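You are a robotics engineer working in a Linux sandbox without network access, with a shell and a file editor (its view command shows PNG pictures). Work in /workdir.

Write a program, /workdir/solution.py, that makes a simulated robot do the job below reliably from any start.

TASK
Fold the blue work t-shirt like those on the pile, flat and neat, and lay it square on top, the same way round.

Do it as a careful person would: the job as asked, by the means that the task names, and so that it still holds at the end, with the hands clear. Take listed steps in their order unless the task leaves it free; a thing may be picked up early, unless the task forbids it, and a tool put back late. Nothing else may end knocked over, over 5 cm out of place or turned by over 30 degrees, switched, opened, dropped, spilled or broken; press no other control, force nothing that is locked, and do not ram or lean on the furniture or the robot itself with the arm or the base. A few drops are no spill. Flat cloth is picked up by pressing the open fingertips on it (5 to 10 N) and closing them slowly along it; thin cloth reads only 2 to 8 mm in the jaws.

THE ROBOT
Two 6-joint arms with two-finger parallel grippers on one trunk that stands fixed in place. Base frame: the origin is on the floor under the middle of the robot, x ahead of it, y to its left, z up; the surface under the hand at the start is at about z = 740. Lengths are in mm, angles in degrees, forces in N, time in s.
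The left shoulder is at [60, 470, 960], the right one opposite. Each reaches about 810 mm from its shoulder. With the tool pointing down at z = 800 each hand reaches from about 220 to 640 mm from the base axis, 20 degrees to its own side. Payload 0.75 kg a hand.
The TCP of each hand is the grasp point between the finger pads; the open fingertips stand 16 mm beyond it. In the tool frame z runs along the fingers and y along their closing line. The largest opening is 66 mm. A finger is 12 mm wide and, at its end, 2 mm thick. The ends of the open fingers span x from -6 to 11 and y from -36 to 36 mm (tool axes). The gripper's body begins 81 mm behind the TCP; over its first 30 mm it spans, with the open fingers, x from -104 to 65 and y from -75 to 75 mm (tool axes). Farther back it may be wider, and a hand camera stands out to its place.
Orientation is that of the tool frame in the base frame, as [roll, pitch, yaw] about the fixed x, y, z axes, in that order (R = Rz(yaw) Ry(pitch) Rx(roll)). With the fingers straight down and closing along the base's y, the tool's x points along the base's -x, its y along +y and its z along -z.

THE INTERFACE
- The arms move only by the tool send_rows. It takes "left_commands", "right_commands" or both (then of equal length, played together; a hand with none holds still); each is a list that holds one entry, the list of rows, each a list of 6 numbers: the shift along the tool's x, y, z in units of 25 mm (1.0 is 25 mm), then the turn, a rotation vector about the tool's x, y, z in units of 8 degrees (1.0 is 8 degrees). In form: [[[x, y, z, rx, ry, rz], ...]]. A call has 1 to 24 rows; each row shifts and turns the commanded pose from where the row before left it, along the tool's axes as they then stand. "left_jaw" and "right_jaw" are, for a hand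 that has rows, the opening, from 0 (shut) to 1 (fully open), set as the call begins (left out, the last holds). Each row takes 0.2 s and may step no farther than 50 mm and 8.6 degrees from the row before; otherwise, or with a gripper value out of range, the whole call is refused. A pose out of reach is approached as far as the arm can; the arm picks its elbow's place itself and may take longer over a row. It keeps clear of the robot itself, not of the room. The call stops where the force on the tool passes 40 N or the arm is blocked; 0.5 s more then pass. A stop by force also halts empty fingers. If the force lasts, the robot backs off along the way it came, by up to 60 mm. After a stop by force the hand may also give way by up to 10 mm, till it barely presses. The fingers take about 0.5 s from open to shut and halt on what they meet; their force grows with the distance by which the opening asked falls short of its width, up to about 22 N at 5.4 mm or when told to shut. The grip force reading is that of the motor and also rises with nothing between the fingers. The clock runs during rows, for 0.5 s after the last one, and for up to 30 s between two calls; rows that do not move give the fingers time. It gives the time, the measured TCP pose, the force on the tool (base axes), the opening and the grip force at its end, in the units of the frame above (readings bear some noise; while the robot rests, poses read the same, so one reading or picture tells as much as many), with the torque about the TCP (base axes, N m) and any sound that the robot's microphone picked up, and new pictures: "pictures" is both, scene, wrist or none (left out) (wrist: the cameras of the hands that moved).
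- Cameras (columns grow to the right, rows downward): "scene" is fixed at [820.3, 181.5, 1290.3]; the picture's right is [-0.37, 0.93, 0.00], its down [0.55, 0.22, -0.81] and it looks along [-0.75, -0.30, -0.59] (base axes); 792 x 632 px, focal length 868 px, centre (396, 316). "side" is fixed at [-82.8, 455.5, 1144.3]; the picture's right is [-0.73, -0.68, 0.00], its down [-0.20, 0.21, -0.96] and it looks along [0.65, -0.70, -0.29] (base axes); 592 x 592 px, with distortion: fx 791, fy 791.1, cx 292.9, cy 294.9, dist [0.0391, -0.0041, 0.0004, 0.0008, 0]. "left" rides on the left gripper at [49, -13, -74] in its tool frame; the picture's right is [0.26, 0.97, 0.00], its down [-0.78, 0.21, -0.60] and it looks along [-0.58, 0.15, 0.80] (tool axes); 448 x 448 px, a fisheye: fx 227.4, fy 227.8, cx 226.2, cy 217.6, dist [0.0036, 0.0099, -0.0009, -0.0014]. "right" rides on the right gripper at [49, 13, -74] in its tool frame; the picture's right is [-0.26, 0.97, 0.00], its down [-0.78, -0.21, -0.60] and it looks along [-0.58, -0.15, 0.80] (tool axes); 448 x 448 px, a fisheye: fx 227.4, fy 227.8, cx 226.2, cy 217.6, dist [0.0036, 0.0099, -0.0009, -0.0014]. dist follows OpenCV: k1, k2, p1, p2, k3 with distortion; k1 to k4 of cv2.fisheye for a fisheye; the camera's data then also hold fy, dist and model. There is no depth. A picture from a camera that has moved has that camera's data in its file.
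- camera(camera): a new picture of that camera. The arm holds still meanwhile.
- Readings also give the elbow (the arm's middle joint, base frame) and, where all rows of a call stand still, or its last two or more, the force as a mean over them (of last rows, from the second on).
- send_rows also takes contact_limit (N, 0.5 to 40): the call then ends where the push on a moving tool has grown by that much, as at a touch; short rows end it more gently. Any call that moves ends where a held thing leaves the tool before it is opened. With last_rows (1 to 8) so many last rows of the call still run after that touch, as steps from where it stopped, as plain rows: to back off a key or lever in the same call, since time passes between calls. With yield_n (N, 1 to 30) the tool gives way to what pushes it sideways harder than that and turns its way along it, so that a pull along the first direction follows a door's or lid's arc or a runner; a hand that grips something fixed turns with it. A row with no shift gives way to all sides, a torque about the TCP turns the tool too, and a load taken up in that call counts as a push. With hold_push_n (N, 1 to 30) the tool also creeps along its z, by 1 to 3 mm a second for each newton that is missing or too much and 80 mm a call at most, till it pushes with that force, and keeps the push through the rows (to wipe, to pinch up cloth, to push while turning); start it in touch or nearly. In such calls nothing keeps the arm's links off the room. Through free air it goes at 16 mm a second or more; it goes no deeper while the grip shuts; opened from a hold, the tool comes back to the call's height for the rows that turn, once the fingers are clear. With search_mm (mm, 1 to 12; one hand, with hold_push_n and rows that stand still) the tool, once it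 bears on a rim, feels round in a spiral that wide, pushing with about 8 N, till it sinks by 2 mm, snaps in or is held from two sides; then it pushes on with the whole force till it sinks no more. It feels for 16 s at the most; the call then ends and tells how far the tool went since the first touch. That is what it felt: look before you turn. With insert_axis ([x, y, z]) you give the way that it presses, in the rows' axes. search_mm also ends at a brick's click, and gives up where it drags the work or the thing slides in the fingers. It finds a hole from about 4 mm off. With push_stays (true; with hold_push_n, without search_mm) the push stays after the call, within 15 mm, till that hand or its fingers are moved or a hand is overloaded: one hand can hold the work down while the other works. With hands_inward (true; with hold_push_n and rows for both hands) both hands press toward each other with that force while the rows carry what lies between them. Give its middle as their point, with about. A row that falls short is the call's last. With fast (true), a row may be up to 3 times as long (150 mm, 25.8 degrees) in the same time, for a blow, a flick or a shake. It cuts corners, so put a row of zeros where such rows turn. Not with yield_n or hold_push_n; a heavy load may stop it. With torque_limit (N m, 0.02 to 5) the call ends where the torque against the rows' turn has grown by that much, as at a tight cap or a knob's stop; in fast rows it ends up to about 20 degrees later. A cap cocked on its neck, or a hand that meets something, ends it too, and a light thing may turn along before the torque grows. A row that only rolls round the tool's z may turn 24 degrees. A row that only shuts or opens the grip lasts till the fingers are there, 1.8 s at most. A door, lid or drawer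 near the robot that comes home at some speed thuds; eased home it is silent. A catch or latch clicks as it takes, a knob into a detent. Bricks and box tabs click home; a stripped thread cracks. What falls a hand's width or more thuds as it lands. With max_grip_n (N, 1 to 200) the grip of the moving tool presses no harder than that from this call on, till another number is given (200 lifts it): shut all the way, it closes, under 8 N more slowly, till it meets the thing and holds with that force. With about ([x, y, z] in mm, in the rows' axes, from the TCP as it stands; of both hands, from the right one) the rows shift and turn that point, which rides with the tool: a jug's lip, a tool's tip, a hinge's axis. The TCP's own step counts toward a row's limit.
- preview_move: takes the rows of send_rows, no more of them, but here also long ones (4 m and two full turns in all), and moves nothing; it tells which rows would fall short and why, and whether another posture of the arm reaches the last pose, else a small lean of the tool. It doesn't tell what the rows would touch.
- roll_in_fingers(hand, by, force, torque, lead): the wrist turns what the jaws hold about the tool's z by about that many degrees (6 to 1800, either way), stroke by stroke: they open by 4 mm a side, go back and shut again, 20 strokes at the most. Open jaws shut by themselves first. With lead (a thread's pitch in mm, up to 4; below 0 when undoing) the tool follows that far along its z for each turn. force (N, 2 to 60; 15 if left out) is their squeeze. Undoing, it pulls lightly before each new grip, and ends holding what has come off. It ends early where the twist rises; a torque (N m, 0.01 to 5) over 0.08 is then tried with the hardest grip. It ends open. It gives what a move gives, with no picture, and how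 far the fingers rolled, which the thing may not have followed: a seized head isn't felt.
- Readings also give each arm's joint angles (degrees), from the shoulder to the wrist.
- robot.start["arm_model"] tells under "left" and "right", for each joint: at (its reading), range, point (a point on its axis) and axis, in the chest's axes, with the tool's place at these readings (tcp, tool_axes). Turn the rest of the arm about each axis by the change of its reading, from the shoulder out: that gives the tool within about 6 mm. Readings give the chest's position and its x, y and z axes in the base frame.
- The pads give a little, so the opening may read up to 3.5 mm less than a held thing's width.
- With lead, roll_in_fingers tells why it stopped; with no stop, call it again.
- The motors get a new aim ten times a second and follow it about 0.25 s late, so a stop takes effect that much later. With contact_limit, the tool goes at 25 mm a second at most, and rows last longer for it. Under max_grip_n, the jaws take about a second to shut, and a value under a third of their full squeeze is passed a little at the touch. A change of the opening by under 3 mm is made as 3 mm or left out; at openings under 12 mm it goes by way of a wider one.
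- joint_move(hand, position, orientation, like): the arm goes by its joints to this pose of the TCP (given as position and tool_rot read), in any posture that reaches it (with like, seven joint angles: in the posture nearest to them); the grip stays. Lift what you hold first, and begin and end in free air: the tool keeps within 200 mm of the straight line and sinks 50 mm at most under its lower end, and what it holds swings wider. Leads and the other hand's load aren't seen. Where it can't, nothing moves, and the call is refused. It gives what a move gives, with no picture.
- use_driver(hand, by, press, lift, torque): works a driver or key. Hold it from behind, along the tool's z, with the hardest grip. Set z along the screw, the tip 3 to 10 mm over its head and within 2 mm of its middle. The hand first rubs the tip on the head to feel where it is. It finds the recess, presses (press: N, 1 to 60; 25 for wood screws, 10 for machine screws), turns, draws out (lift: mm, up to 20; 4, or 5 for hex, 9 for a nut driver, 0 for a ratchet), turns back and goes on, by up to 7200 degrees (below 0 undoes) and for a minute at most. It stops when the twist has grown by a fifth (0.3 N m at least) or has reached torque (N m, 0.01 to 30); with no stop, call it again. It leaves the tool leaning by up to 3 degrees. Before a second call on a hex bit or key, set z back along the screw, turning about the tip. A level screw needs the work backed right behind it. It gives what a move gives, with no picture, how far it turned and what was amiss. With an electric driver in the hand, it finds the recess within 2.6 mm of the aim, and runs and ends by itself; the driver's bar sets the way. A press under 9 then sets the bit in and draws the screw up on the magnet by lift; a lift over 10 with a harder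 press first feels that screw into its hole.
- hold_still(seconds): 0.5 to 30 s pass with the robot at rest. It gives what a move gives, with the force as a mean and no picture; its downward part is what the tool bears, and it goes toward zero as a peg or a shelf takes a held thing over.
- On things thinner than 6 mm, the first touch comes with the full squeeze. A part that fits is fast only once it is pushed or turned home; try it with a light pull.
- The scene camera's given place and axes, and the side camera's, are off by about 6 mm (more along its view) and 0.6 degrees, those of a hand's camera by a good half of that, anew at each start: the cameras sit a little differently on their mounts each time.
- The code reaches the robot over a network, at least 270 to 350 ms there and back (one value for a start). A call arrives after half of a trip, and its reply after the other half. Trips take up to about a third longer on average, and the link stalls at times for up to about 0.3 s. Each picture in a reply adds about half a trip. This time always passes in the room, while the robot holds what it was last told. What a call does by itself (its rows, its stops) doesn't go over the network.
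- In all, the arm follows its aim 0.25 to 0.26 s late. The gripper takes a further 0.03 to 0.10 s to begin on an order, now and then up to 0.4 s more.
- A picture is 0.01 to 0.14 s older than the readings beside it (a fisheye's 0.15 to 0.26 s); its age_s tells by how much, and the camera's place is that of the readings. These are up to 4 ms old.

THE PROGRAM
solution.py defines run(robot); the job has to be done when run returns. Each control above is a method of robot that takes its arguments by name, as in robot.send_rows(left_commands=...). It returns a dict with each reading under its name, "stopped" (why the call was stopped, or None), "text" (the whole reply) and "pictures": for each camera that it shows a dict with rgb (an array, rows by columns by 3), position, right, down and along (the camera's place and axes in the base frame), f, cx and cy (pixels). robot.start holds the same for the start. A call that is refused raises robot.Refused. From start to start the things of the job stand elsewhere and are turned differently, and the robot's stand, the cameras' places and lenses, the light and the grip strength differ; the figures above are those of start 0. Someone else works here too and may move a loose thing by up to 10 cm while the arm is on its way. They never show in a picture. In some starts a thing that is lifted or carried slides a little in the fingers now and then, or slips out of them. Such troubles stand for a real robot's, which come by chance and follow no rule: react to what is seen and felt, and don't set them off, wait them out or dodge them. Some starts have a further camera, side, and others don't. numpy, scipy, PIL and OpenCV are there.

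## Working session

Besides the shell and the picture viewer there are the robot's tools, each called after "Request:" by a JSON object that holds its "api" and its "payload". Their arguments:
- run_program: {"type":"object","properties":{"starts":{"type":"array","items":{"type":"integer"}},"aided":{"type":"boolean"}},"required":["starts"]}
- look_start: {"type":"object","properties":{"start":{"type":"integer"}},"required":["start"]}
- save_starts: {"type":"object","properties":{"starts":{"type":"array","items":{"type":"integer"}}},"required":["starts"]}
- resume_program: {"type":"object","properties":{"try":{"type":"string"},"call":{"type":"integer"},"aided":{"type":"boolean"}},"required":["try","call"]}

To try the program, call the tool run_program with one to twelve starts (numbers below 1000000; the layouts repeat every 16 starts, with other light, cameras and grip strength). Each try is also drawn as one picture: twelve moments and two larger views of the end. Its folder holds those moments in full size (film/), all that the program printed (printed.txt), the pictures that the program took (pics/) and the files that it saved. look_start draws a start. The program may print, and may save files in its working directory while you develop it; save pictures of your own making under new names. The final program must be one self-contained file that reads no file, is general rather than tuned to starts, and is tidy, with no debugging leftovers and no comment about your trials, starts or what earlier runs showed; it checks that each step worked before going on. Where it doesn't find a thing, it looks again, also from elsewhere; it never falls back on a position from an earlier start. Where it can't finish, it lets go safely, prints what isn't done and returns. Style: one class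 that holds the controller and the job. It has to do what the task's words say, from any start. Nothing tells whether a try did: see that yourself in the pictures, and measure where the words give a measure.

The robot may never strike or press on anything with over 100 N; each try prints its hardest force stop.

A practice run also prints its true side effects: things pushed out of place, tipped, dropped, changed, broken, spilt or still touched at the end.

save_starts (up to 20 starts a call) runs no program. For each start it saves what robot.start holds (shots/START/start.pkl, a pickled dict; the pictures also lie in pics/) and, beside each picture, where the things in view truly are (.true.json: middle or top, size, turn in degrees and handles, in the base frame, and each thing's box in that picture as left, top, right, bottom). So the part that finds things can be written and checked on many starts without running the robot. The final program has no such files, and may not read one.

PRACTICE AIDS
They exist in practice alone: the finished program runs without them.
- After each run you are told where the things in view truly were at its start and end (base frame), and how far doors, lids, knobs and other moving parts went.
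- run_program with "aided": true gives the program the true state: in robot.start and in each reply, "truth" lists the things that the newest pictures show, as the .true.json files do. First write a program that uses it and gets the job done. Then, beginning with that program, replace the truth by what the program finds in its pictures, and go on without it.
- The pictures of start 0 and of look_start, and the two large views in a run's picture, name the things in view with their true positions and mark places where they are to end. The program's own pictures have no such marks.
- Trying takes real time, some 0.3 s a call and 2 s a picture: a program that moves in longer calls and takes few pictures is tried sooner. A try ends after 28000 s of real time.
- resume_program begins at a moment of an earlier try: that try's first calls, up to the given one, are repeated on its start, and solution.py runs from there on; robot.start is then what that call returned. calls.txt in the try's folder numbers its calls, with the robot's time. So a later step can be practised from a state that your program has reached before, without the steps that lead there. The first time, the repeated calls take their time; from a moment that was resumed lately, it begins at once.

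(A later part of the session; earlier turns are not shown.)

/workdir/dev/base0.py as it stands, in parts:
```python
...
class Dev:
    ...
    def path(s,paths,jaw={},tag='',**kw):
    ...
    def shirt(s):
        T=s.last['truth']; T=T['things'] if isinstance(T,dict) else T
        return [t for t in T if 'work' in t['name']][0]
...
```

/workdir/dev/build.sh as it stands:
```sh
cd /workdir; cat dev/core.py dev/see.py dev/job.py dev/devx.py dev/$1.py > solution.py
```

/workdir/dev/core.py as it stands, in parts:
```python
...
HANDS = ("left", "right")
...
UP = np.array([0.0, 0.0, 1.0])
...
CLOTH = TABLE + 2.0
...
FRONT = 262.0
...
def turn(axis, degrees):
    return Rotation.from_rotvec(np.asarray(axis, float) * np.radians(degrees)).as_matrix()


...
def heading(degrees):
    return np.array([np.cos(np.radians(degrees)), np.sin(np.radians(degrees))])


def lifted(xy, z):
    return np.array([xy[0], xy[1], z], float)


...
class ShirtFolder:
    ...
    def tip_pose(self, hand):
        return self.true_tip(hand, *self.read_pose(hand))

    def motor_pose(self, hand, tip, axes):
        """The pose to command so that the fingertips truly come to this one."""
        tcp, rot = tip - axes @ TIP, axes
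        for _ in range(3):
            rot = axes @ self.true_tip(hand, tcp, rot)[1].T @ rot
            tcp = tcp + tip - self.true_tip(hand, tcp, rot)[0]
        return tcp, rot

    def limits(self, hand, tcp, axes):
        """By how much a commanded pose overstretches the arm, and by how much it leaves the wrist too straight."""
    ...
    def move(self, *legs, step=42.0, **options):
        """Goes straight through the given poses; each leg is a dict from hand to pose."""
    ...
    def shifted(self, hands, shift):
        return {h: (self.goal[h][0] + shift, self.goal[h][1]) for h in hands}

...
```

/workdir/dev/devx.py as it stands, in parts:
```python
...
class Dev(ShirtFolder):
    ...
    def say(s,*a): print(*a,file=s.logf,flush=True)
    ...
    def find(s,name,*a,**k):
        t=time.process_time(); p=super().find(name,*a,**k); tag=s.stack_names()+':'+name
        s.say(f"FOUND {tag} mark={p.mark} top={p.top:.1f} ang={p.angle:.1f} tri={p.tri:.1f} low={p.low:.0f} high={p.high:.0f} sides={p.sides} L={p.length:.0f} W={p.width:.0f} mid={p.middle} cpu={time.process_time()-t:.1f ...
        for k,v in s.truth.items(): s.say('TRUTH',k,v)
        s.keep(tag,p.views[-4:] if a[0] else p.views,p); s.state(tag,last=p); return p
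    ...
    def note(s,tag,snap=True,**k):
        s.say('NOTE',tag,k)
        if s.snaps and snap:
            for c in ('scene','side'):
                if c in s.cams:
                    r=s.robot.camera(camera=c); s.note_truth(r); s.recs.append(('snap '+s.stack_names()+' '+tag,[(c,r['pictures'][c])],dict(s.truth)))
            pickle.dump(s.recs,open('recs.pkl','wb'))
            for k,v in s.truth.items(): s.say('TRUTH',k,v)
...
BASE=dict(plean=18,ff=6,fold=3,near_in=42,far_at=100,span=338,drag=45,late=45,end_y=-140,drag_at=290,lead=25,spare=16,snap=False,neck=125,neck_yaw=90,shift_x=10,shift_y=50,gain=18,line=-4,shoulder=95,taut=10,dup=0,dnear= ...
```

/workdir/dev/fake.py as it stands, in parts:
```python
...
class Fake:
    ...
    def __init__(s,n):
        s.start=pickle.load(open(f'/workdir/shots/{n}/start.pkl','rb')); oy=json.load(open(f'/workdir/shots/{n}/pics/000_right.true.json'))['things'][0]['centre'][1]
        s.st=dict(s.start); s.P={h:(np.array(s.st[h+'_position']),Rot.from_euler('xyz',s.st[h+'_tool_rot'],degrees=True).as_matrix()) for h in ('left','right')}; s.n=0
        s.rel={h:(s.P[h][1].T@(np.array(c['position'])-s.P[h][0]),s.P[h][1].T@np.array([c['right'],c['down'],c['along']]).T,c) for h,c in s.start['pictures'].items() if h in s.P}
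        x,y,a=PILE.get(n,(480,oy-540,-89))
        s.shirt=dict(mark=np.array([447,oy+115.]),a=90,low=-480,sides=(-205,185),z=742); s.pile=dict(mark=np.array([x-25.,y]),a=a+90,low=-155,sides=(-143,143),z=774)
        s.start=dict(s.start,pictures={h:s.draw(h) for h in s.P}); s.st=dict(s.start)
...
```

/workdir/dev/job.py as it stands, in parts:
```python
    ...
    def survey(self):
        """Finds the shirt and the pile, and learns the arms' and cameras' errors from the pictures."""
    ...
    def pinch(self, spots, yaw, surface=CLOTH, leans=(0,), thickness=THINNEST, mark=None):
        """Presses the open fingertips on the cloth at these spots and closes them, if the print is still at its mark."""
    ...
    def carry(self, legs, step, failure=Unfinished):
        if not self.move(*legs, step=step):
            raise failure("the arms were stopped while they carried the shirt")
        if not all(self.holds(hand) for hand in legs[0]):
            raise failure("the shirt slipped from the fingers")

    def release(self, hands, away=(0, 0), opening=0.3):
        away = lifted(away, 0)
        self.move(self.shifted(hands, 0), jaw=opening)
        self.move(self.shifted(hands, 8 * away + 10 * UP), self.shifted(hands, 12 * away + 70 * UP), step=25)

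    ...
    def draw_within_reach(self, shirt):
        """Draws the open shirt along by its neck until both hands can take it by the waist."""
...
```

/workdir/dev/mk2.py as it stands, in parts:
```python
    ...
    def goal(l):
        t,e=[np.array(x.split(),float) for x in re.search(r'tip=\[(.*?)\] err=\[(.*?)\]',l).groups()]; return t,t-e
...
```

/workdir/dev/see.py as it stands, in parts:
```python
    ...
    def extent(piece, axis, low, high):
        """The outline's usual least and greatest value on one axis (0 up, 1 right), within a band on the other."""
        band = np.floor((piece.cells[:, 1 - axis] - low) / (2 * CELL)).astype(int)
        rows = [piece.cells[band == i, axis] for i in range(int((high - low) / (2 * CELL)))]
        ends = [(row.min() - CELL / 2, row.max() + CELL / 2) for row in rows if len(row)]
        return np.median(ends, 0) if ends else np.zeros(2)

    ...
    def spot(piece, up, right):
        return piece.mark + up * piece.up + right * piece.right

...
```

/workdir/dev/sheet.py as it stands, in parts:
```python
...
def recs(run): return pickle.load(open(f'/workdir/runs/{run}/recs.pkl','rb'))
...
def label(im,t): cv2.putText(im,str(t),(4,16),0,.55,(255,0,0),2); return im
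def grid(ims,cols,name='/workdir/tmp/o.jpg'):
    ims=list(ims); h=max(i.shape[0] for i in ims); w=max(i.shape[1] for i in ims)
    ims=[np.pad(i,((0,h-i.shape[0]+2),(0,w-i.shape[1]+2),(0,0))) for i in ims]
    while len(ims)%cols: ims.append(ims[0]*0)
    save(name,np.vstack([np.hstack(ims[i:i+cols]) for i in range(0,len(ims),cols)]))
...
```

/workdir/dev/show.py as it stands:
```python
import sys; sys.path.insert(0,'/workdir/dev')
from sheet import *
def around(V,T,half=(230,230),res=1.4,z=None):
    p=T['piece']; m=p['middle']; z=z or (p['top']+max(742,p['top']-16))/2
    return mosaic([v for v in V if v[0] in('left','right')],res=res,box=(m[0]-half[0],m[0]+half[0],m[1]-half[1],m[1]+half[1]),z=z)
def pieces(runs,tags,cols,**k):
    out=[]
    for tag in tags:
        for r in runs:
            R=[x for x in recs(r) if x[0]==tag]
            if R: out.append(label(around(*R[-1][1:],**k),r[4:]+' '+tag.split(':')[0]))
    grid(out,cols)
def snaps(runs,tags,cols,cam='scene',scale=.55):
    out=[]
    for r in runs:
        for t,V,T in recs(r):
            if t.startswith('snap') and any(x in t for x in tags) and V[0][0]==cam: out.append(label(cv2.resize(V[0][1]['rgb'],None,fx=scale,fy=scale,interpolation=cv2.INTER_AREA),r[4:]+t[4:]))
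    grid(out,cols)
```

View /workdir/tmp/o1.jpg

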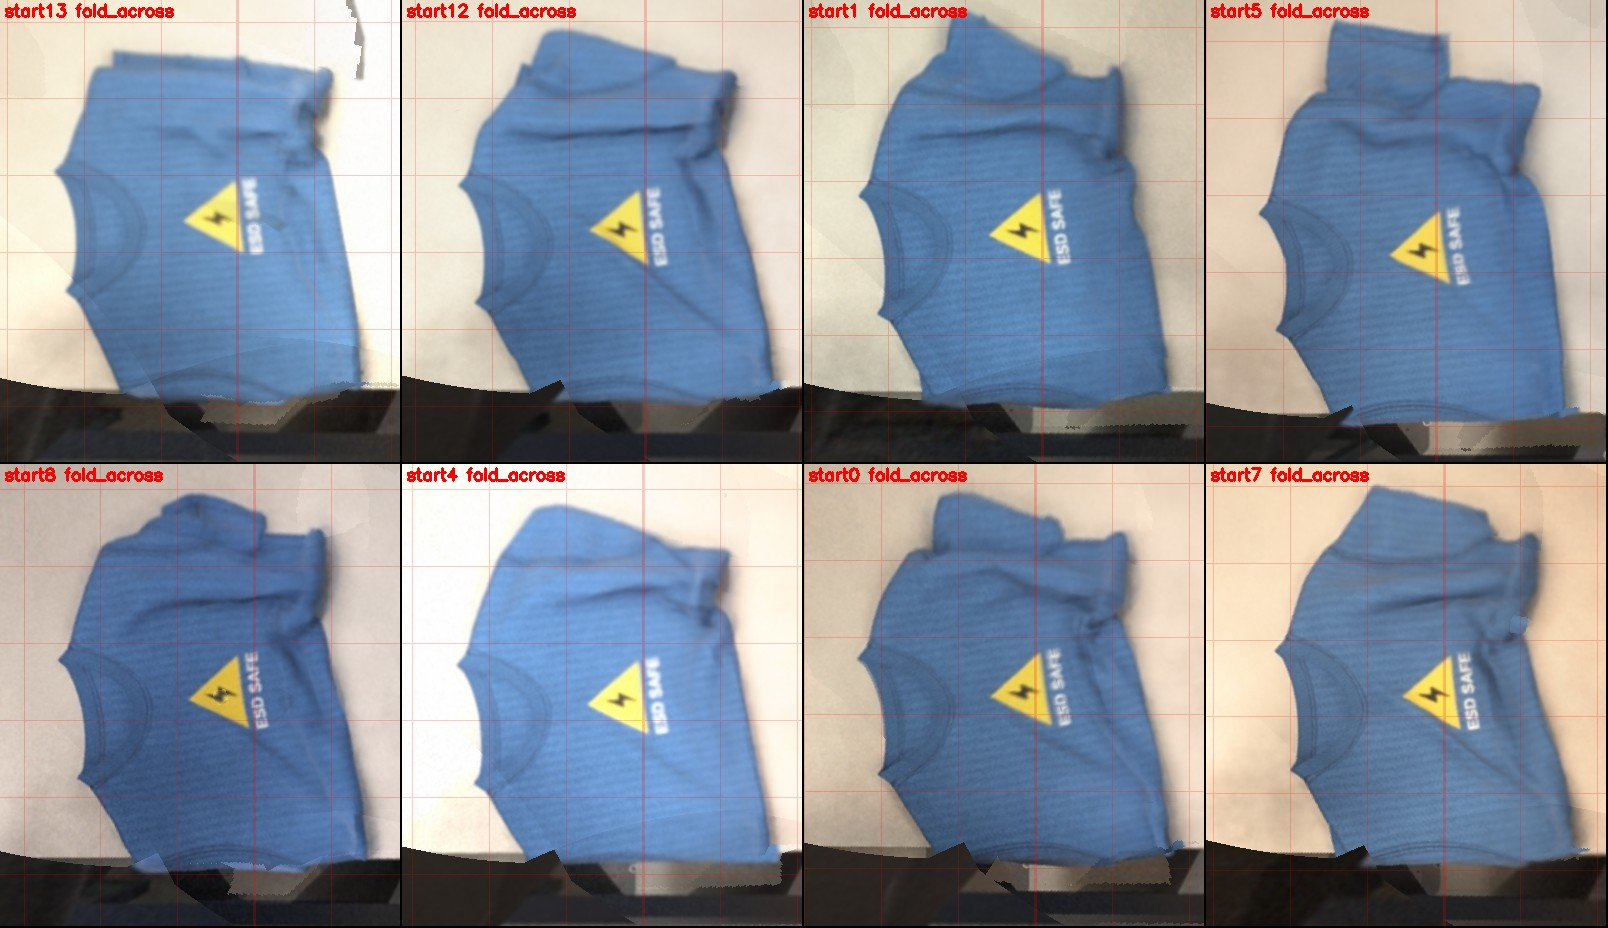

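View /workdir/tmp/o2.jpg

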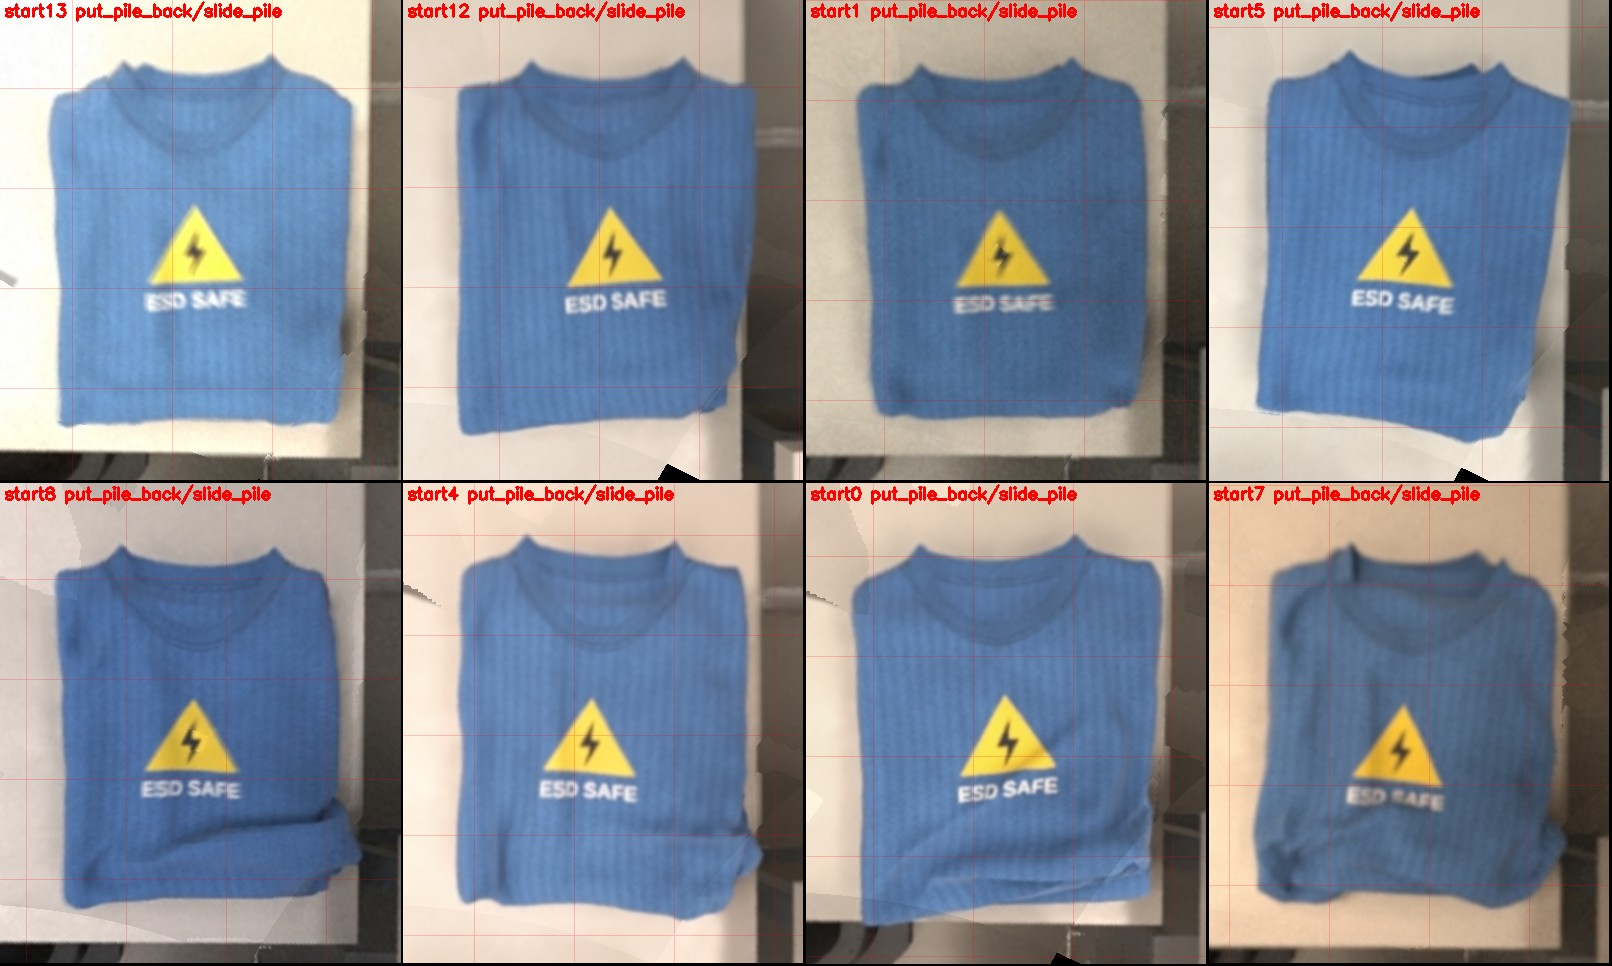

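```bash
cd /workdir; cat > /tmp/a.py <<'E'
import sys; sys.path.insert(0,'/workdir/dev')
from show import *
out=[]
for k,tag in ((13,'survey:shirt'),(12,'survey:shirt'),(4,'draw_within_reach:shirt'),(1,'draw_within_reach:shirt')):
    R=[x for x in recs(f'019_start{k}') if x[0]==tag]
    out.append(label(around(*R[-1][1:],half=(300,400),res=1.0),f'{k} {tag}'))
grid(out,2)
E
python3 /tmp/a.py; grep -h -E "FOUND (survey|draw_w).*shirt|NOTE spots" runs/019_start{13,12,4,1}/log.txt | cut -c1-260; sed -n 1,40p dev/sheet.py
```

```text
FOUND survey:shirt mark=[447.6 216.3] top=742.2 ang=88.8 tri=88.9 low=-481 high=210 sides=[-203.3  185.9] L=691 W=389 mid=[436.   80.9] cpu=0.6
NOTE spots {'hem': [np.float64(-488.23300913741275), np.float64(-482.2780581479717), np.float64(-473.1566654809502)], 'seam': np.float64(-203.0887583492434), 'spots': {'right': array([283.1,  57.1]), 'left': array([544.4,  66.7])}}
FOUND survey:shirt mark=[446.1 170. ] top=741.9 ang=90.0 tri=90.3 low=-484 high=209 sides=[-204.9  185.1] L=693 W=390 mid=[436.2  32.9] cpu=0.8
FOUND draw_within_reach:shirt mark=[450.8 185.6] top=746.9 ang=90.4 tri=78.9 low=-487 high=204 sides=[-209.7  177. ] L=691 W=387 mid=[435.4  44.3] cpu=0.8
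NOTE spots {'hem': [np.float64(-488.2294664471506), np.float64(-486.86398216880593), np.float64(-482.5535034697027)], 'seam': np.float64(-208.3361690174948), 'spots': {'right': array([285.6,  24.7]), 'left': array([551.9,  32.2])}}
FOUND survey:shirt mark=[451.5 121.4] top=742.1 ang=90.0 tri=89.8 low=-478 high=208 sides=[-205.3  182.2] L=686 W=388 mid=[440.  -13.4] cpu=0.8
FOUND draw_within_reach:shirt mark=[462.5 184.4] top=749.0 ang=91.2 tri=78.9 low=-481 high=202 sides=[-216.2  171.7] L=683 W=388 mid=[443.1  44.2] cpu=0.6
NOTE spots {'hem': [np.float64(-477.60041298092597), np.float64(-483.6077200200754), np.float64(-482.8883740014736)], 'seam': np.float64(-216.34084170531878), 'spots': {'right': array([291.3,  29.4]), 'left': array([565.7,  29.9])}}
FOUND survey:shirt mark=[449.6  24.7] top=742.0 ang=90.0 tri=89.6 low=-481 high=210 sides=[-205.8  184.2] L=691 W=390 mid=[ 438.8 -110.9] cpu=0.7
FOUND draw_within_reach:shirt mark=[452.8 180.5] top=746.1 ang=91.6 tri=90.1 low=-482 high=210 sides=[-213.8  176.5] L=692 W=390 mid=[438.   44.3] cpu=0.7
NOTE spots {'hem': [np.float64(-480.2954848703897), np.float64(-482.0196074397286), np.float64(-486.061283955886)], 'seam': np.float64(-213.55473724701721), 'spots': {'right': array([285.6,  22. ]), 'left': array([557.2,  23.8])}}
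import sys; sys.path.insert(0,'/workdir/dev')
from vis import *
def recs(run): return pickle.load(open(f'/workdir/runs/{run}/recs.pkl','rb'))
def mosaic(views,res=2.5,box=(170,930,-800,560),z=742,truth=None):
    acc=0; wt=0
    x0,x1,y0,y1=box
    xs=np.arange(x1,x0,-res); ys=np.arange(y1,y0,-res)
    P=np.stack([*np.meshgrid(xs,ys,indexing='ij'),np.full((len(xs),len(ys)),z)],-1)
    for n,c in views:
        u,v,ok=project(c,P); h,w=c['rgb'].shape[:2]
        ok&=(u>2)&(v>2)&(u<w-3)&(v<h-3)
        if c.get('model')=='fisheye': ok&=np.hypot(u-c['cx'],v-c['cy'])<236
        im=cv2.remap(c['rgb'],u.astype('f4'),v.astype('f4'),cv2.INTER_LINEAR).astype('f4')
        dark=((c['rgb'].max(2)<75)&(c['rgb'][...,2].astype(int)-c['rgb'][...,0]<22)).astype('u1'); dark=cv2.dilate(cv2.morphologyEx(dark,cv2.MORPH_OPEN,np.ones((3,3))),np.ones((7,7)))
        dk=cv2.remap(dark,u.astype('f4'),v.astype('f4'),cv2.INTER_NEAREST)
        d=P-c['position']; s=(-d[...,2]/np.linalg.norm(d,axis=-1))**14*(1 if n in('left','right') else .02)*ok*np.where(dk,1e-7,1)
        acc=acc+im*s[...,None]; wt=wt+s
    im=(acc/(wt[...,None]+1e-30)).astype('u1'); o=im.copy()
    for x in range(200,1000,100): r=int((x1-x)/res); cv2.line(o,(0,r),(len(ys),r),(255,0,0),1)
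    for y in range(-800,700,100): q=int((y1-y)/res); cv2.line(o,(q,0),(q,len(xs)),(255,0,0),1+(y==0))
    im=cv2.addWeighted(im,.8,o,.2,0)
    if truth:
        for p in truth['own_corners']+[truth['neck']]: cv2.circle(im,(int((y1-p[1])/res),int((x1-p[0])/res)),3,(255,0,255),-1)
    return im
def label(im,t): cv2.putText(im,str(t),(4,16),0,.55,(255,0,0),2); return im
def grid(ims,cols,name='/workdir/tmp/o.jpg'):
    ims=list(ims); h=max(i.shape[0] for i in ims); w=max(i.shape[1] for i in ims)
    ims=[np.pad(i,((0,h-i.shape[0]+2),(0,w-i.shape[1]+2),(0,0))) for i in ims]
    while len(ims)%cols: ims.append(ims[0]*0)
    save(name,np.vstack([np.hstack(ims[i:i+cols]) for i in range(0,len(ims),cols)]))
def tops(runs,tags,cols=3,**k):
    out=[]
    for r in runs:
        for t,V,T in recs(r):
            if t in tags: out.append(label(mosaic(V,truth=T,**k),r[4:]+' '+t))
    grid(out,cols)
```

View /workdir/tmp/o.jpg

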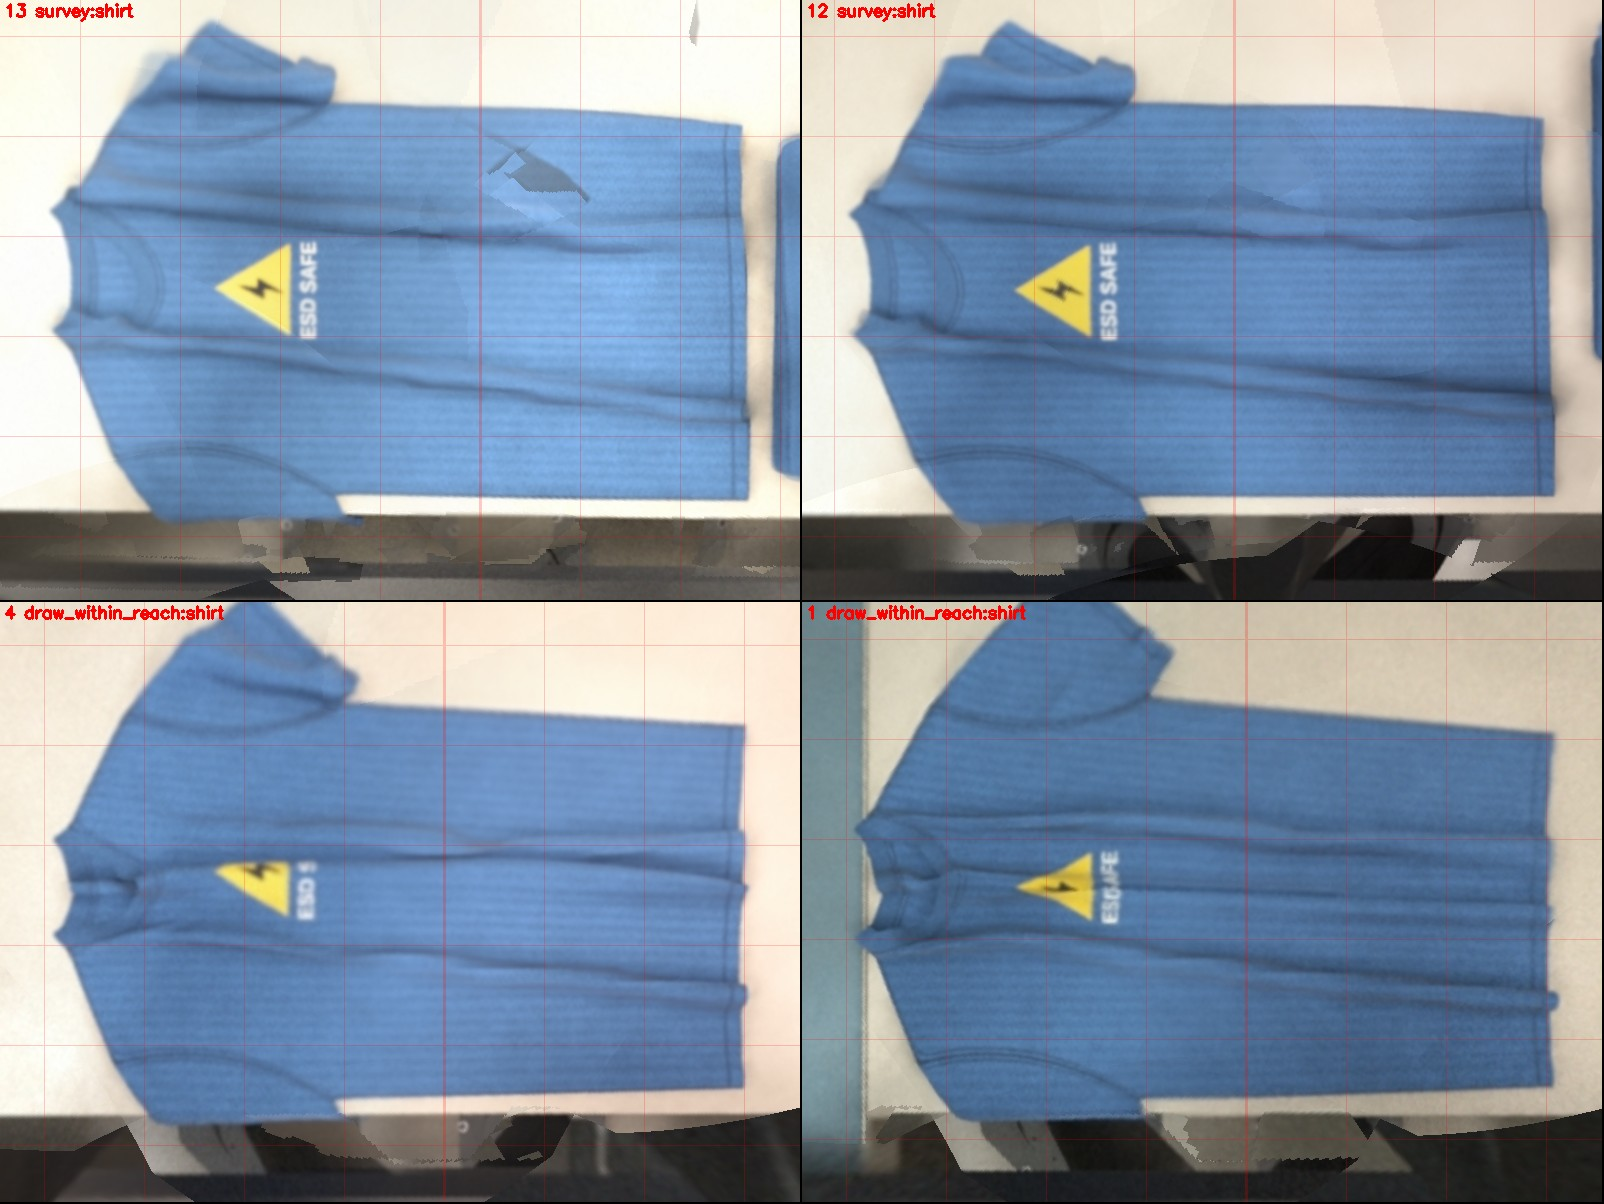

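```bash
cd /workdir; cat > dev/e16.py <<'E'
def pitched2(self, hand, tip, axes, line, first):
    hinge = lifted(heading(line), 0)
    hinge *= np.sign(np.cross(hinge, -UP) @ ((tip - self.shoulder[hand]) * [1, 1, 0]))
    options = []
    for pitch in range(first, 76, 3):
        pose = tip, turn(hinge, pitch) @ axes
        options.append((self.limits(hand, *self.motor_pose(hand, *pose))[0], pitch, pose))
        if options[-1][0] < -8:
            break
    return min(options)[2]
def cross(self, shirt):
    V=self.V; near,far=('left','right') if V['mirror'] else ('right','left')
    line = self.pile.low - V["fold"]
    seams = self.extent(shirt, 1, line - 40, line + 40)
    hem = [self.extent(shirt, 0, right - 25, right + 25)[0] for right in (-150, 0, 110)]
    spots = {near: self.spot(shirt, line + hem[0] - hem[1], seams[0] + V["near_in"]),
             far: self.spot(shirt, line + hem[2] - hem[1], seams[1]-V["far_in"])}
    self.note("spots", hem=hem, seam=seams, spots=spots, snap=False)
    self.pinch(spots, shirt.angle - 90, leans=(10, 0), mark=shirt.mark)
    grips = {h: turn(UP,-shirt.angle)@self.goal[h][1] for h in HANDS}
    span = V['width']-V['near_in']-V['far_in']
    hang, th, R0 = self.pile.length - 10, V['theta'], np.array(V['R0'],float)
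    def held(p, angle, high, span=span, back=0):
        tips={near:p, far:p+span*heading(angle-90)}
        return {h: pitched2(self,h,lifted(tips[h],CLOTH+high+self.level[h]),turn(UP,angle)@grips[h],angle-90,back) for h in HANDS}
    def along(s,high,**k): return held(R0-s*heading(th),th,high,**k)
    self.carry([self.shifted(HANDS, 40 * UP)], 30, Missed)
    p=np.array([FRONT,spots[near][1]]); rot=th-90
    self.carry([held(p+[0,20],90,110,span-50), held(p+[0,40],90,hang-40,span-20), held((p+R0)/2+[20,20],90+rot/2,hang+45), along(0,hang+40)], 30)
    self.move(self.shifted(HANDS,0),hold=3)
    self.say('SPAN',span,np.linalg.norm(self.tip_pose('left')[0]-self.tip_pose('right')[0]))
    self.note('hung')
    T=V['travel']; b=V['back']
    self.carry([along(8,hang-15),along(T-V['late'],45,back=b),along(T,V['endh'],back=b)],24)
    self.say('SPAN',span,np.linalg.norm(self.tip_pose('left')[0]-self.tip_pose('right')[0]))
    self.note('laid')
    self.release(HANDS, -heading(th))
    mark=R0-(T-140)*heading(th)+(243-V['near_in'])*heading(th-90)
    self.find("shirt",{"left":mark+[0,60],"right":mark-[0,200]},mark,CLOTH+3,radius=620,without=self.pile)
def run(robot):
    d=Dev(robot); d.V=dict(BASE,mirror=False,far_in=50,width=490,theta=130,R0=(205,280),travel=365,late=35,endh=16,back=0)
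    d.V.update({13:{},12:dict(far_in=85),8:dict(theta=150,R0=(230,200),travel=380),4:dict(theta=180,R0=(250,-150),travel=390,back=-30),
      10:dict(theta=115,far_in=85,travel=360),2:dict(theta=115,travel=360),0:dict(mirror=True,theta=0,R0=(660,200),travel=385),7:dict(mirror=True,theta=0,R0=(660,200),travel=385,back=30),
      1:dict(width=510),5:dict(width=470),3:dict(theta=100,R0=(215,280),far_in=85,travel=355),15:dict(travel=340,late=25)}[d.lay]); d.say('V',d.V)
    s=d.survey()
    cross(d,s if d.V['mirror'] else d.draw_within_reach(s))
E
sh dev/build.sh e16; python3 - <<'E'
import re
s=open('/workdir/dev/fake.py').read()
s=s.replace("PILE.get(n,","PILE.get(n,")
open('/workdir/dev/fake.py','w').write(s)
E
for n in 13 8 4 0; do python3 dev/fake.py $n 2>&1 | tail -2; grep -E "tip=|SPAN" tmp/f/log.txt | grep -v -E "survey|look" | tail -22 | cut -c1-150; done
```

```text
calls 20 clock 52
pinch                    #9 t=22.4 r tip=[283.2  61.7 823.5] err=[-0. -0.  0.] lean=10 F=[0 0 8] w=66.0 g=0.0 q=[ 27.  52.   0. 103.  62.] 
pinch                    #9 t=22.4 l tip=[581.3  61.9 826. ] err=[-0. -0.  0.] lean=28 F=[0 0 8] w=66.0 g=0.1 q=[-4. 92.  0. 92. 38.] 
pinch                    #10 t=23.7 r tip=[283.2  61.7 769.5] err=[-0. -0.  0.] lean=10 F=[0 0 8] w=66.0 g=0.0 q=[ 27.  52.   0. 103.  62.] 
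pinch                    #10 t=23.7 l tip=[581.3  61.9 772. ] err=[-0. -0.  0.] lean=28 F=[0 0 8] w=66.0 g=0.1 q=[-4. 92.  0. 92. 38.] 
pinch                    #11 t=25.1 r tip=[283.2  61.7 739.5] err=[-0. -0.  0.] lean=10 F=[0 0 8] w=66.0 g=0.0 q=[ 27.  52.   0. 103.  62.] 
pinch                    #11 t=25.1 l tip=[581.3  61.9 742. ] err=[-0. -0.  0.] lean=28 F=[0 0 8] w=66.0 g=0.1 q=[-4. 92.  0. 92. 38.] 
pinch                    #12 t=26.4 r tip=[283.2  61.7 739.5] err=[-0. -0.  0.] lean=10 F=[0 0 8] w=6 g=0.0 q=[ 27.  52.   0. 103.  62.] 
pinch                    #12 t=26.4 l tip=[581.3  61.9 742. ] err=[-0. -0.  0.] lean=28 F=[0 0 8] w=6 g=0.1 q=[-4. 92.  0. 92. 38.] 
                         #13 t=27.6 l tip=[581.3  61.9 782. ] err=[-0. -0.  0.] lean=28 F=[0 0 8] w=6 g=0.1 q=[-4. 92.  0. 92. 38.] 
                         #13 t=27.6 r tip=[283.2  61.7 782. ] err=[-0. -0.  0.] lean=10 F=[0 0 8] w=6 g=0.0 q=[ 27.  52.   0. 103.  62.] 
                         #15 t=34.9 l tip=[ 509.9  535.8 1135.4] err=[ 0. -0. -0.] lean=28 F=[0 0 8] w=6 g=0.1 q=[-4. 92.  0. 92. 38.] 
                         #15 t=34.9 r tip=[ 193.5  220.6 1121.5] err=[-11.5 -59.4 -13.9] lean=84 F=[0 0 8] w=6 g=0.0 q=[ 27.  52.   0. 103.  62.] 
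                         #16 t=36.5 l tip=[ 509.9  535.8 1135.4] err=[ 0. -0. -0.] lean=28 F=[0 0 8] w=6 g=0.1 q=[-4. 92.  0. 92. 38.] 
                         #16 t=36.5 r tip=[ 193.5  220.6 1121.5] err=[-11.5 -59.4 -13.9] lean=84 F=[0 0 8] w=6 g=0.0 q=[ 27.  52.   0. 103.  62.] 
SPAN 398 446.80270894415327
                         #18 t=42.2 l tip=[744.5 256.2 754. ] err=[-0. -0.  0.] lean=46 F=[0 0 8] w=6 g=0.1 q=[-4. 92.  0. 92. 38.] 
                         #18 t=42.2 r tip=[439.6   0.4 754. ] err=[-0. -0.  0.] lean=10 F=[0 0 8] w=6 g=0.0 q=[ 27.  52.   0. 103.  62.] 
SPAN 398 397.9976812784678
release                  #20 t=43.2 l tip=[744.5 256.2 754. ] err=[-0. -0.  0.] lean=46 F=[0 0 8] w=19.8 g=0.1 q=[-4. 92.  0. 92. 38.] 
release                  #20 t=43.2 r tip=[439.6   0.4 754. ] err=[-0. -0.  0.] lean=10 F=[0 0 8] w=19.8 g=0.0 q=[ 27.  52.   0. 103.  62.] 
release                  #21 t=44.9 l tip=[752.2 247.  824. ] err=[-0. -0.  0.] lean=46 F=[0 0 8] w=19.8 g=0.1 q=[-4. 92.  0. 92. 38.] 
release                  #21 t=44.9 r tip=[447.3  -8.8 824. ] err=[-0.  0.  0.] lean=10 F=[0 0 8] w=19.8 g=0.0 q=[ 27.  52.   0. 103.  62.] 
calls 31 clock 76
pinch                    #20 t=43.3 r tip=[293.2  46.8 823.5] err=[-0.  0.  0.] lean=10 F=[0 0 8] w=66.0 g=0.1 q=[23. 75.  0. 84. 44.] 
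pinch                    #20 t=43.3 l tip=[591.2  47.1 822.5] err=[-0. -0. -0.] lean=32 F=[0 0 8] w=66.0 g=0.0 q=[ 4. 90.  0. 87. 40.] 
pinch                    #21 t=44.5 r tip=[293.2  46.8 769.5] err=[-0.  0.  0.] lean=10 F=[0 0 8] w=66.0 g=0.1 q=[23. 75.  0. 84. 44.] 
pinch                    #21 t=44.5 l tip=[591.2  47.1 768.5] err=[-0. -0. -0.] lean=32 F=[0 0 8] w=66.0 g=0.0 q=[ 4. 90.  0. 87. 40.] 
pinch                    #22 t=46.0 r tip=[293.2  46.8 739.5] err=[-0.  0.  0.] lean=10 F=[0 0 8] w=66.0 g=0.1 q=[23. 75.  0. 84. 44.] 
pinch                    #22 t=46.0 l tip=[591.2  47.1 738.5] err=[-0. -0. -0.] lean=32 F=[0 0 8] w=66.0 g=0.0 q=[ 4. 90.  0. 87. 40.] 
pinch                    #23 t=47.2 r tip=[293.2  46.8 739.5] err=[-0.  0.  0.] lean=10 F=[0 0 8] w=6 g=0.1 q=[23. 75.  0. 84. 44.] 
pinch                    #23 t=47.2 l tip=[591.2  47.1 738.5] err=[-0. -0. -0.] lean=32 F=[0 0 8] w=6 g=0.0 q=[ 4. 90.  0. 87. 40.] 
                         #24 t=48.5 l tip=[591.2  47.1 782. ] err=[-0. -0. -0.] lean=32 F=[0 0 8] w=6 g=0.0 q=[ 4. 90.  0. 87. 40.] 
                         #24 t=48.5 r tip=[293.2  46.8 782. ] err=[-0.  0.  0.] lean=10 F=[0 0 8] w=6 g=0.1 q=[23. 75.  0. 84. 44.] 
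                         #26 t=56.6 l tip=[ 429.   544.7 1132.1] err=[ 0. -0.  0.] lean=32 F=[0 0 8] w=6 g=0.0 q=[ 4. 90.  0. 87. 40.] 
                         #26 t=56.6 r tip=[ 215.7  143.6 1121.3] err=[-14.3 -56.4 -14.8] lean=88 F=[0 0 8] w=6 g=0.1 q=[23. 75.  0. 84. 44.] 
                         #27 t=58.2 l tip=[ 429.   544.7 1132.1] err=[ 0. -0.  0.] lean=32 F=[0 0 8] w=6 g=0.0 q=[ 4. 90.  0. 87. 40.] 
                         #27 t=58.2 r tip=[ 215.7  143.6 1121.3] err=[-14.3 -56.4 -14.8] lean=88 F=[0 0 8] w=6 g=0.1 q=[23. 75.  0. 84. 44.] 
SPAN 398 454.4442370950891
                         #30 t=66.0 l tip=[758.1 354.7 750. ] err=[-0. -0. -0.] lean=50 F=[0 0 8] w=6 g=0.0 q=[ 4. 90.  0. 87. 40.] 
                         #30 t=66.0 r tip=[548.   -0.6 758.6] err=[-11.1 -10.6   4.6] lean=61 F=[0 0 8] w=6 g=0.1 q=[23. 75.  0. 84. 44.] 
SPAN 398 412.86798233424804
release                  #32 t=67.0 l tip=[758.1 354.7 750. ] err=[-0. -0. -0.] lean=50 F=[0 0 8] w=19.8 g=0.0 q=[ 4. 90.  0. 87. 40.] 
release                  #32 t=67.0 r tip=[548.   -0.6 758.6] err=[-11.1 -10.6   4.6] lean=61 F=[0 0 8] w=19.8 g=0.1 q=[23. 75.  0. 84. 44.] 
release                  #33 t=68.7 l tip=[768.5 348.7 820. ] err=[-0. -0. -0.] lean=50 F=[0 0 8] w=19.8 g=0.0 q=[ 4. 90.  0. 87. 40.] 
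release                  #33 t=68.7 r tip=[569.5   4.  824. ] err=[-0.  0.  0.] lean=56 F=[0 0 8] w=19.8 g=0.1 q=[23. 75.  0. 84. 44.] 
calls 31 clock 76
pinch                    #20 t=43.7 r tip=[293.2  44.3 823.5] err=[-0. -0.  0.] lean=10 F=[0 0 8] w=66.0 g=0.0 q=[16. 85.  0. 80. 35.] 
pinch                    #20 t=43.7 l tip=[591.2  44.6 822.8] err=[-0. -0.  0.] lean=34 F=[0 0 8] w=66.0 g=0.1 q=[16. 82.  0. 82. 43.] 
pinch                    #21 t=45.0 r tip=[293.2  44.3 769.5] err=[-0. -0.  0.] lean=10 F=[0 0 8] w=66.0 g=0.0 q=[16. 85.  0. 80. 35.] 
pinch                    #21 t=45.0 l tip=[591.2  44.6 768.8] err=[-0. -0.  0.] lean=34 F=[0 0 8] w=66.0 g=0.1 q=[16. 82.  0. 82. 43.] 
pinch                    #22 t=46.4 r tip=[293.3  44.3 739.5] err=[-0. -0.  0.] lean=10 F=[0 0 8] w=66.0 g=0.0 q=[16. 85.  0. 80. 35.] 
pinch                    #22 t=46.4 l tip=[591.2  44.6 738.8] err=[-0. -0.  0.] lean=34 F=[0 0 8] w=66.0 g=0.1 q=[16. 82.  0. 82. 43.] 
pinch                    #23 t=47.7 r tip=[293.3  44.3 739.5] err=[-0. -0.  0.] lean=10 F=[0 0 8] w=6 g=0.0 q=[16. 85.  0. 80. 35.] 
pinch                    #23 t=47.7 l tip=[591.2  44.6 738.8] err=[-0. -0.  0.] lean=34 F=[0 0 8] w=6 g=0.1 q=[16. 82.  0. 82. 43.] 
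                         #24 t=48.9 l tip=[591.2  44.6 782. ] err=[-0. -0.  0.] lean=34 F=[0 0 8] w=6 g=0.1 q=[16. 82.  0. 82. 43.] 
                         #24 t=48.9 r tip=[293.2  44.3 782. ] err=[-0. -0.  0.] lean=10 F=[0 0 8] w=6 g=0.0 q=[16. 85.  0. 80. 35.] 
                         #26 t=56.6 l tip=[ 250.   248.  1133.2] err=[ 0. -0.  0.] lean=45 F=[0 0 8] w=6 g=0.1 q=[16. 82.  0. 82. 43.] 
                         #26 t=56.6 r tip=[ 250.  -150.  1137.2] err=[-0. -0.  0.] lean=10 F=[0 0 8] w=6 g=0.0 q=[16. 85.  0. 80. 35.] 
                         #27 t=58.2 l tip=[ 250.   248.  1133.2] err=[ 0. -0.  0.] lean=45 F=[0 0 8] w=6 g=0.1 q=[16. 82.  0. 82. 43.] 
                         #27 t=58.2 r tip=[ 250.  -150.  1137.2] err=[-0. -0.  0.] lean=10 F=[0 0 8] w=6 g=0.0 q=[16. 85.  0. 80. 35.] 
SPAN 398 398.0228031273981
                         #30 t=65.3 l tip=[640. 248. 750.] err=[-0. -0. -0.] lean=59 F=[0 0 8] w=6 g=0.1 q=[16. 82.  0. 82. 43.] 
                         #30 t=65.3 r tip=[ 640. -150.  754.] err=[-0.  0.  0.] lean=26 F=[0 0 8] w=6 g=0.0 q=[16. 85.  0. 80. 35.] 
SPAN 398 398.0155159019026
release                  #32 t=66.4 l tip=[640. 248. 750.] err=[-0. -0. -0.] lean=59 F=[0 0 8] w=19.8 g=0.1 q=[16. 82.  0. 82. 43.] 
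release                  #32 t=66.4 r tip=[ 640. -150.  754.] err=[-0.  0.  0.] lean=26 F=[0 0 8] w=19.8 g=0.0 q=[16. 85.  0. 80. 35.] 
release                  #33 t=68.0 l tip=[652. 248. 820.] err=[-0. -0. -0.] lean=59 F=[0 0 8] w=19.8 g=0.1 q=[16. 82.  0. 82. 43.] 
release                  #33 t=68.0 r tip=[ 652. -150.  824.] err=[-0. -0.  0.] lean=26 F=[0 0 8] w=19.8 g=0.0 q=[16. 85.  0. 80. 35.] 
calls 20 clock 54
pinch                    #9 t=22.0 l tip=[283.2 -39.1 823.5] err=[-0.  0.  0.] lean=10 F=[0 0 8] w=66.0 g=0.1 q=[23. 74.  0. 84. 44.] 
pinch                    #9 t=22.0 r tip=[581.3 -38.9 826.5] err=[-0.  0.  0.] lean=32 F=[0 0 8] w=66.0 g=0.0 q=[ 5. 84.  0. 92. 50.] 
pinch                    #10 t=23.3 l tip=[283.2 -39.1 769.5] err=[-0.  0.  0.] lean=10 F=[0 0 8] w=66.0 g=0.1 q=[23. 74.  0. 84. 44.] 
pinch                    #10 t=23.3 r tip=[581.3 -38.9 772.5] err=[-0.  0.  0.] lean=32 F=[0 0 8] w=66.0 g=0.0 q=[ 5. 84.  0. 92. 50.] 
pinch                    #11 t=24.7 l tip=[283.2 -39.1 739.5] err=[-0.  0.  0.] lean=10 F=[0 0 8] w=66.0 g=0.1 q=[23. 74.  0. 84. 44.] 
pinch                    #11 t=24.7 r tip=[581.3 -38.9 742.5] err=[-0.  0.  0.] lean=32 F=[0 0 8] w=66.0 g=0.0 q=[ 5. 84.  0. 92. 50.] 
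pinch                    #12 t=26.0 l tip=[283.2 -39.1 739.5] err=[-0.  0.  0.] lean=10 F=[0 0 8] w=6 g=0.1 q=[23. 74.  0. 84. 44.] 
pinch                    #12 t=26.0 r tip=[581.3 -38.9 742.5] err=[-0.  0.  0.] lean=32 F=[0 0 8] w=6 g=0.0 q=[ 5. 84.  0. 92. 50.] 
                         #13 t=27.2 l tip=[283.2 -39.1 782. ] err=[-0.  0.  0.] lean=10 F=[0 0 8] w=6 g=0.1 q=[23. 74.  0. 84. 44.] 
                         #13 t=27.2 r tip=[581.3 -38.9 782. ] err=[-0.  0.  0.] lean=32 F=[0 0 8] w=6 g=0.0 q=[ 5. 84.  0. 92. 50.] 
                         #15 t=35.5 l tip=[ 660.   200.  1135.3] err=[-0. -0.  0.] lean=55 F=[0 0 8] w=6 g=0.1 q=[23. 74.  0. 84. 44.] 
                         #15 t=35.5 r tip=[ 654.7 -200.4 1133.7] err=[-5.3 -2.4 -1.5] lean=87 F=[0 0 8] w=6 g=0.0 q=[ 5. 84.  0. 92. 50.] 
                         #16 t=37.1 l tip=[ 660.   200.  1135.3] err=[-0. -0.  0.] lean=55 F=[0 0 8] w=6 g=0.1 q=[23. 74.  0. 84. 44.] 
                         #16 t=37.1 r tip=[ 654.7 -200.4 1133.7] err=[-5.3 -2.4 -1.5] lean=87 F=[0 0 8] w=6 g=0.0 q=[ 5. 84.  0. 92. 50.] 
SPAN 398 400.430508305159
                         #18 t=42.8 l tip=[275. 200. 754.] err=[-0.  0.  0.] lean=10 F=[0 0 8] w=6 g=0.1 q=[23. 74.  0. 84. 44.] 
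                         #18 t=42.8 r tip=[ 275. -198.  754.] err=[ 0.  0. -0.] lean=32 F=[0 0 8] w=6 g=0.0 q=[ 5. 84.  0. 92. 50.] 
SPAN 398 398.0000410461001
release                  #20 t=43.8 l tip=[275. 200. 754.] err=[-0.  0.  0.] lean=10 F=[0 0 8] w=19.8 g=0.1 q=[23. 74.  0. 84. 44.] 
release                  #20 t=43.8 r tip=[ 275. -198.  754.] err=[ 0.  0. -0.] lean=32 F=[0 0 8] w=19.8 g=0.0 q=[ 5. 84.  0. 92. 50.] 
release                  #21 t=45.5 l tip=[263. 200. 824.] err=[-0.  0.  0.] lean=10 F=[0 0 8] w=19.8 g=0.1 q=[23. 74.  0. 84. 44.] 
release                  #21 t=45.5 r tip=[ 263. -198.  824.] err=[ 0.  0. -0.] lean=32 F=[0 0 8] w=19.8 g=0.0 q=[ 5. 84.  0. 92. 50.] 
```

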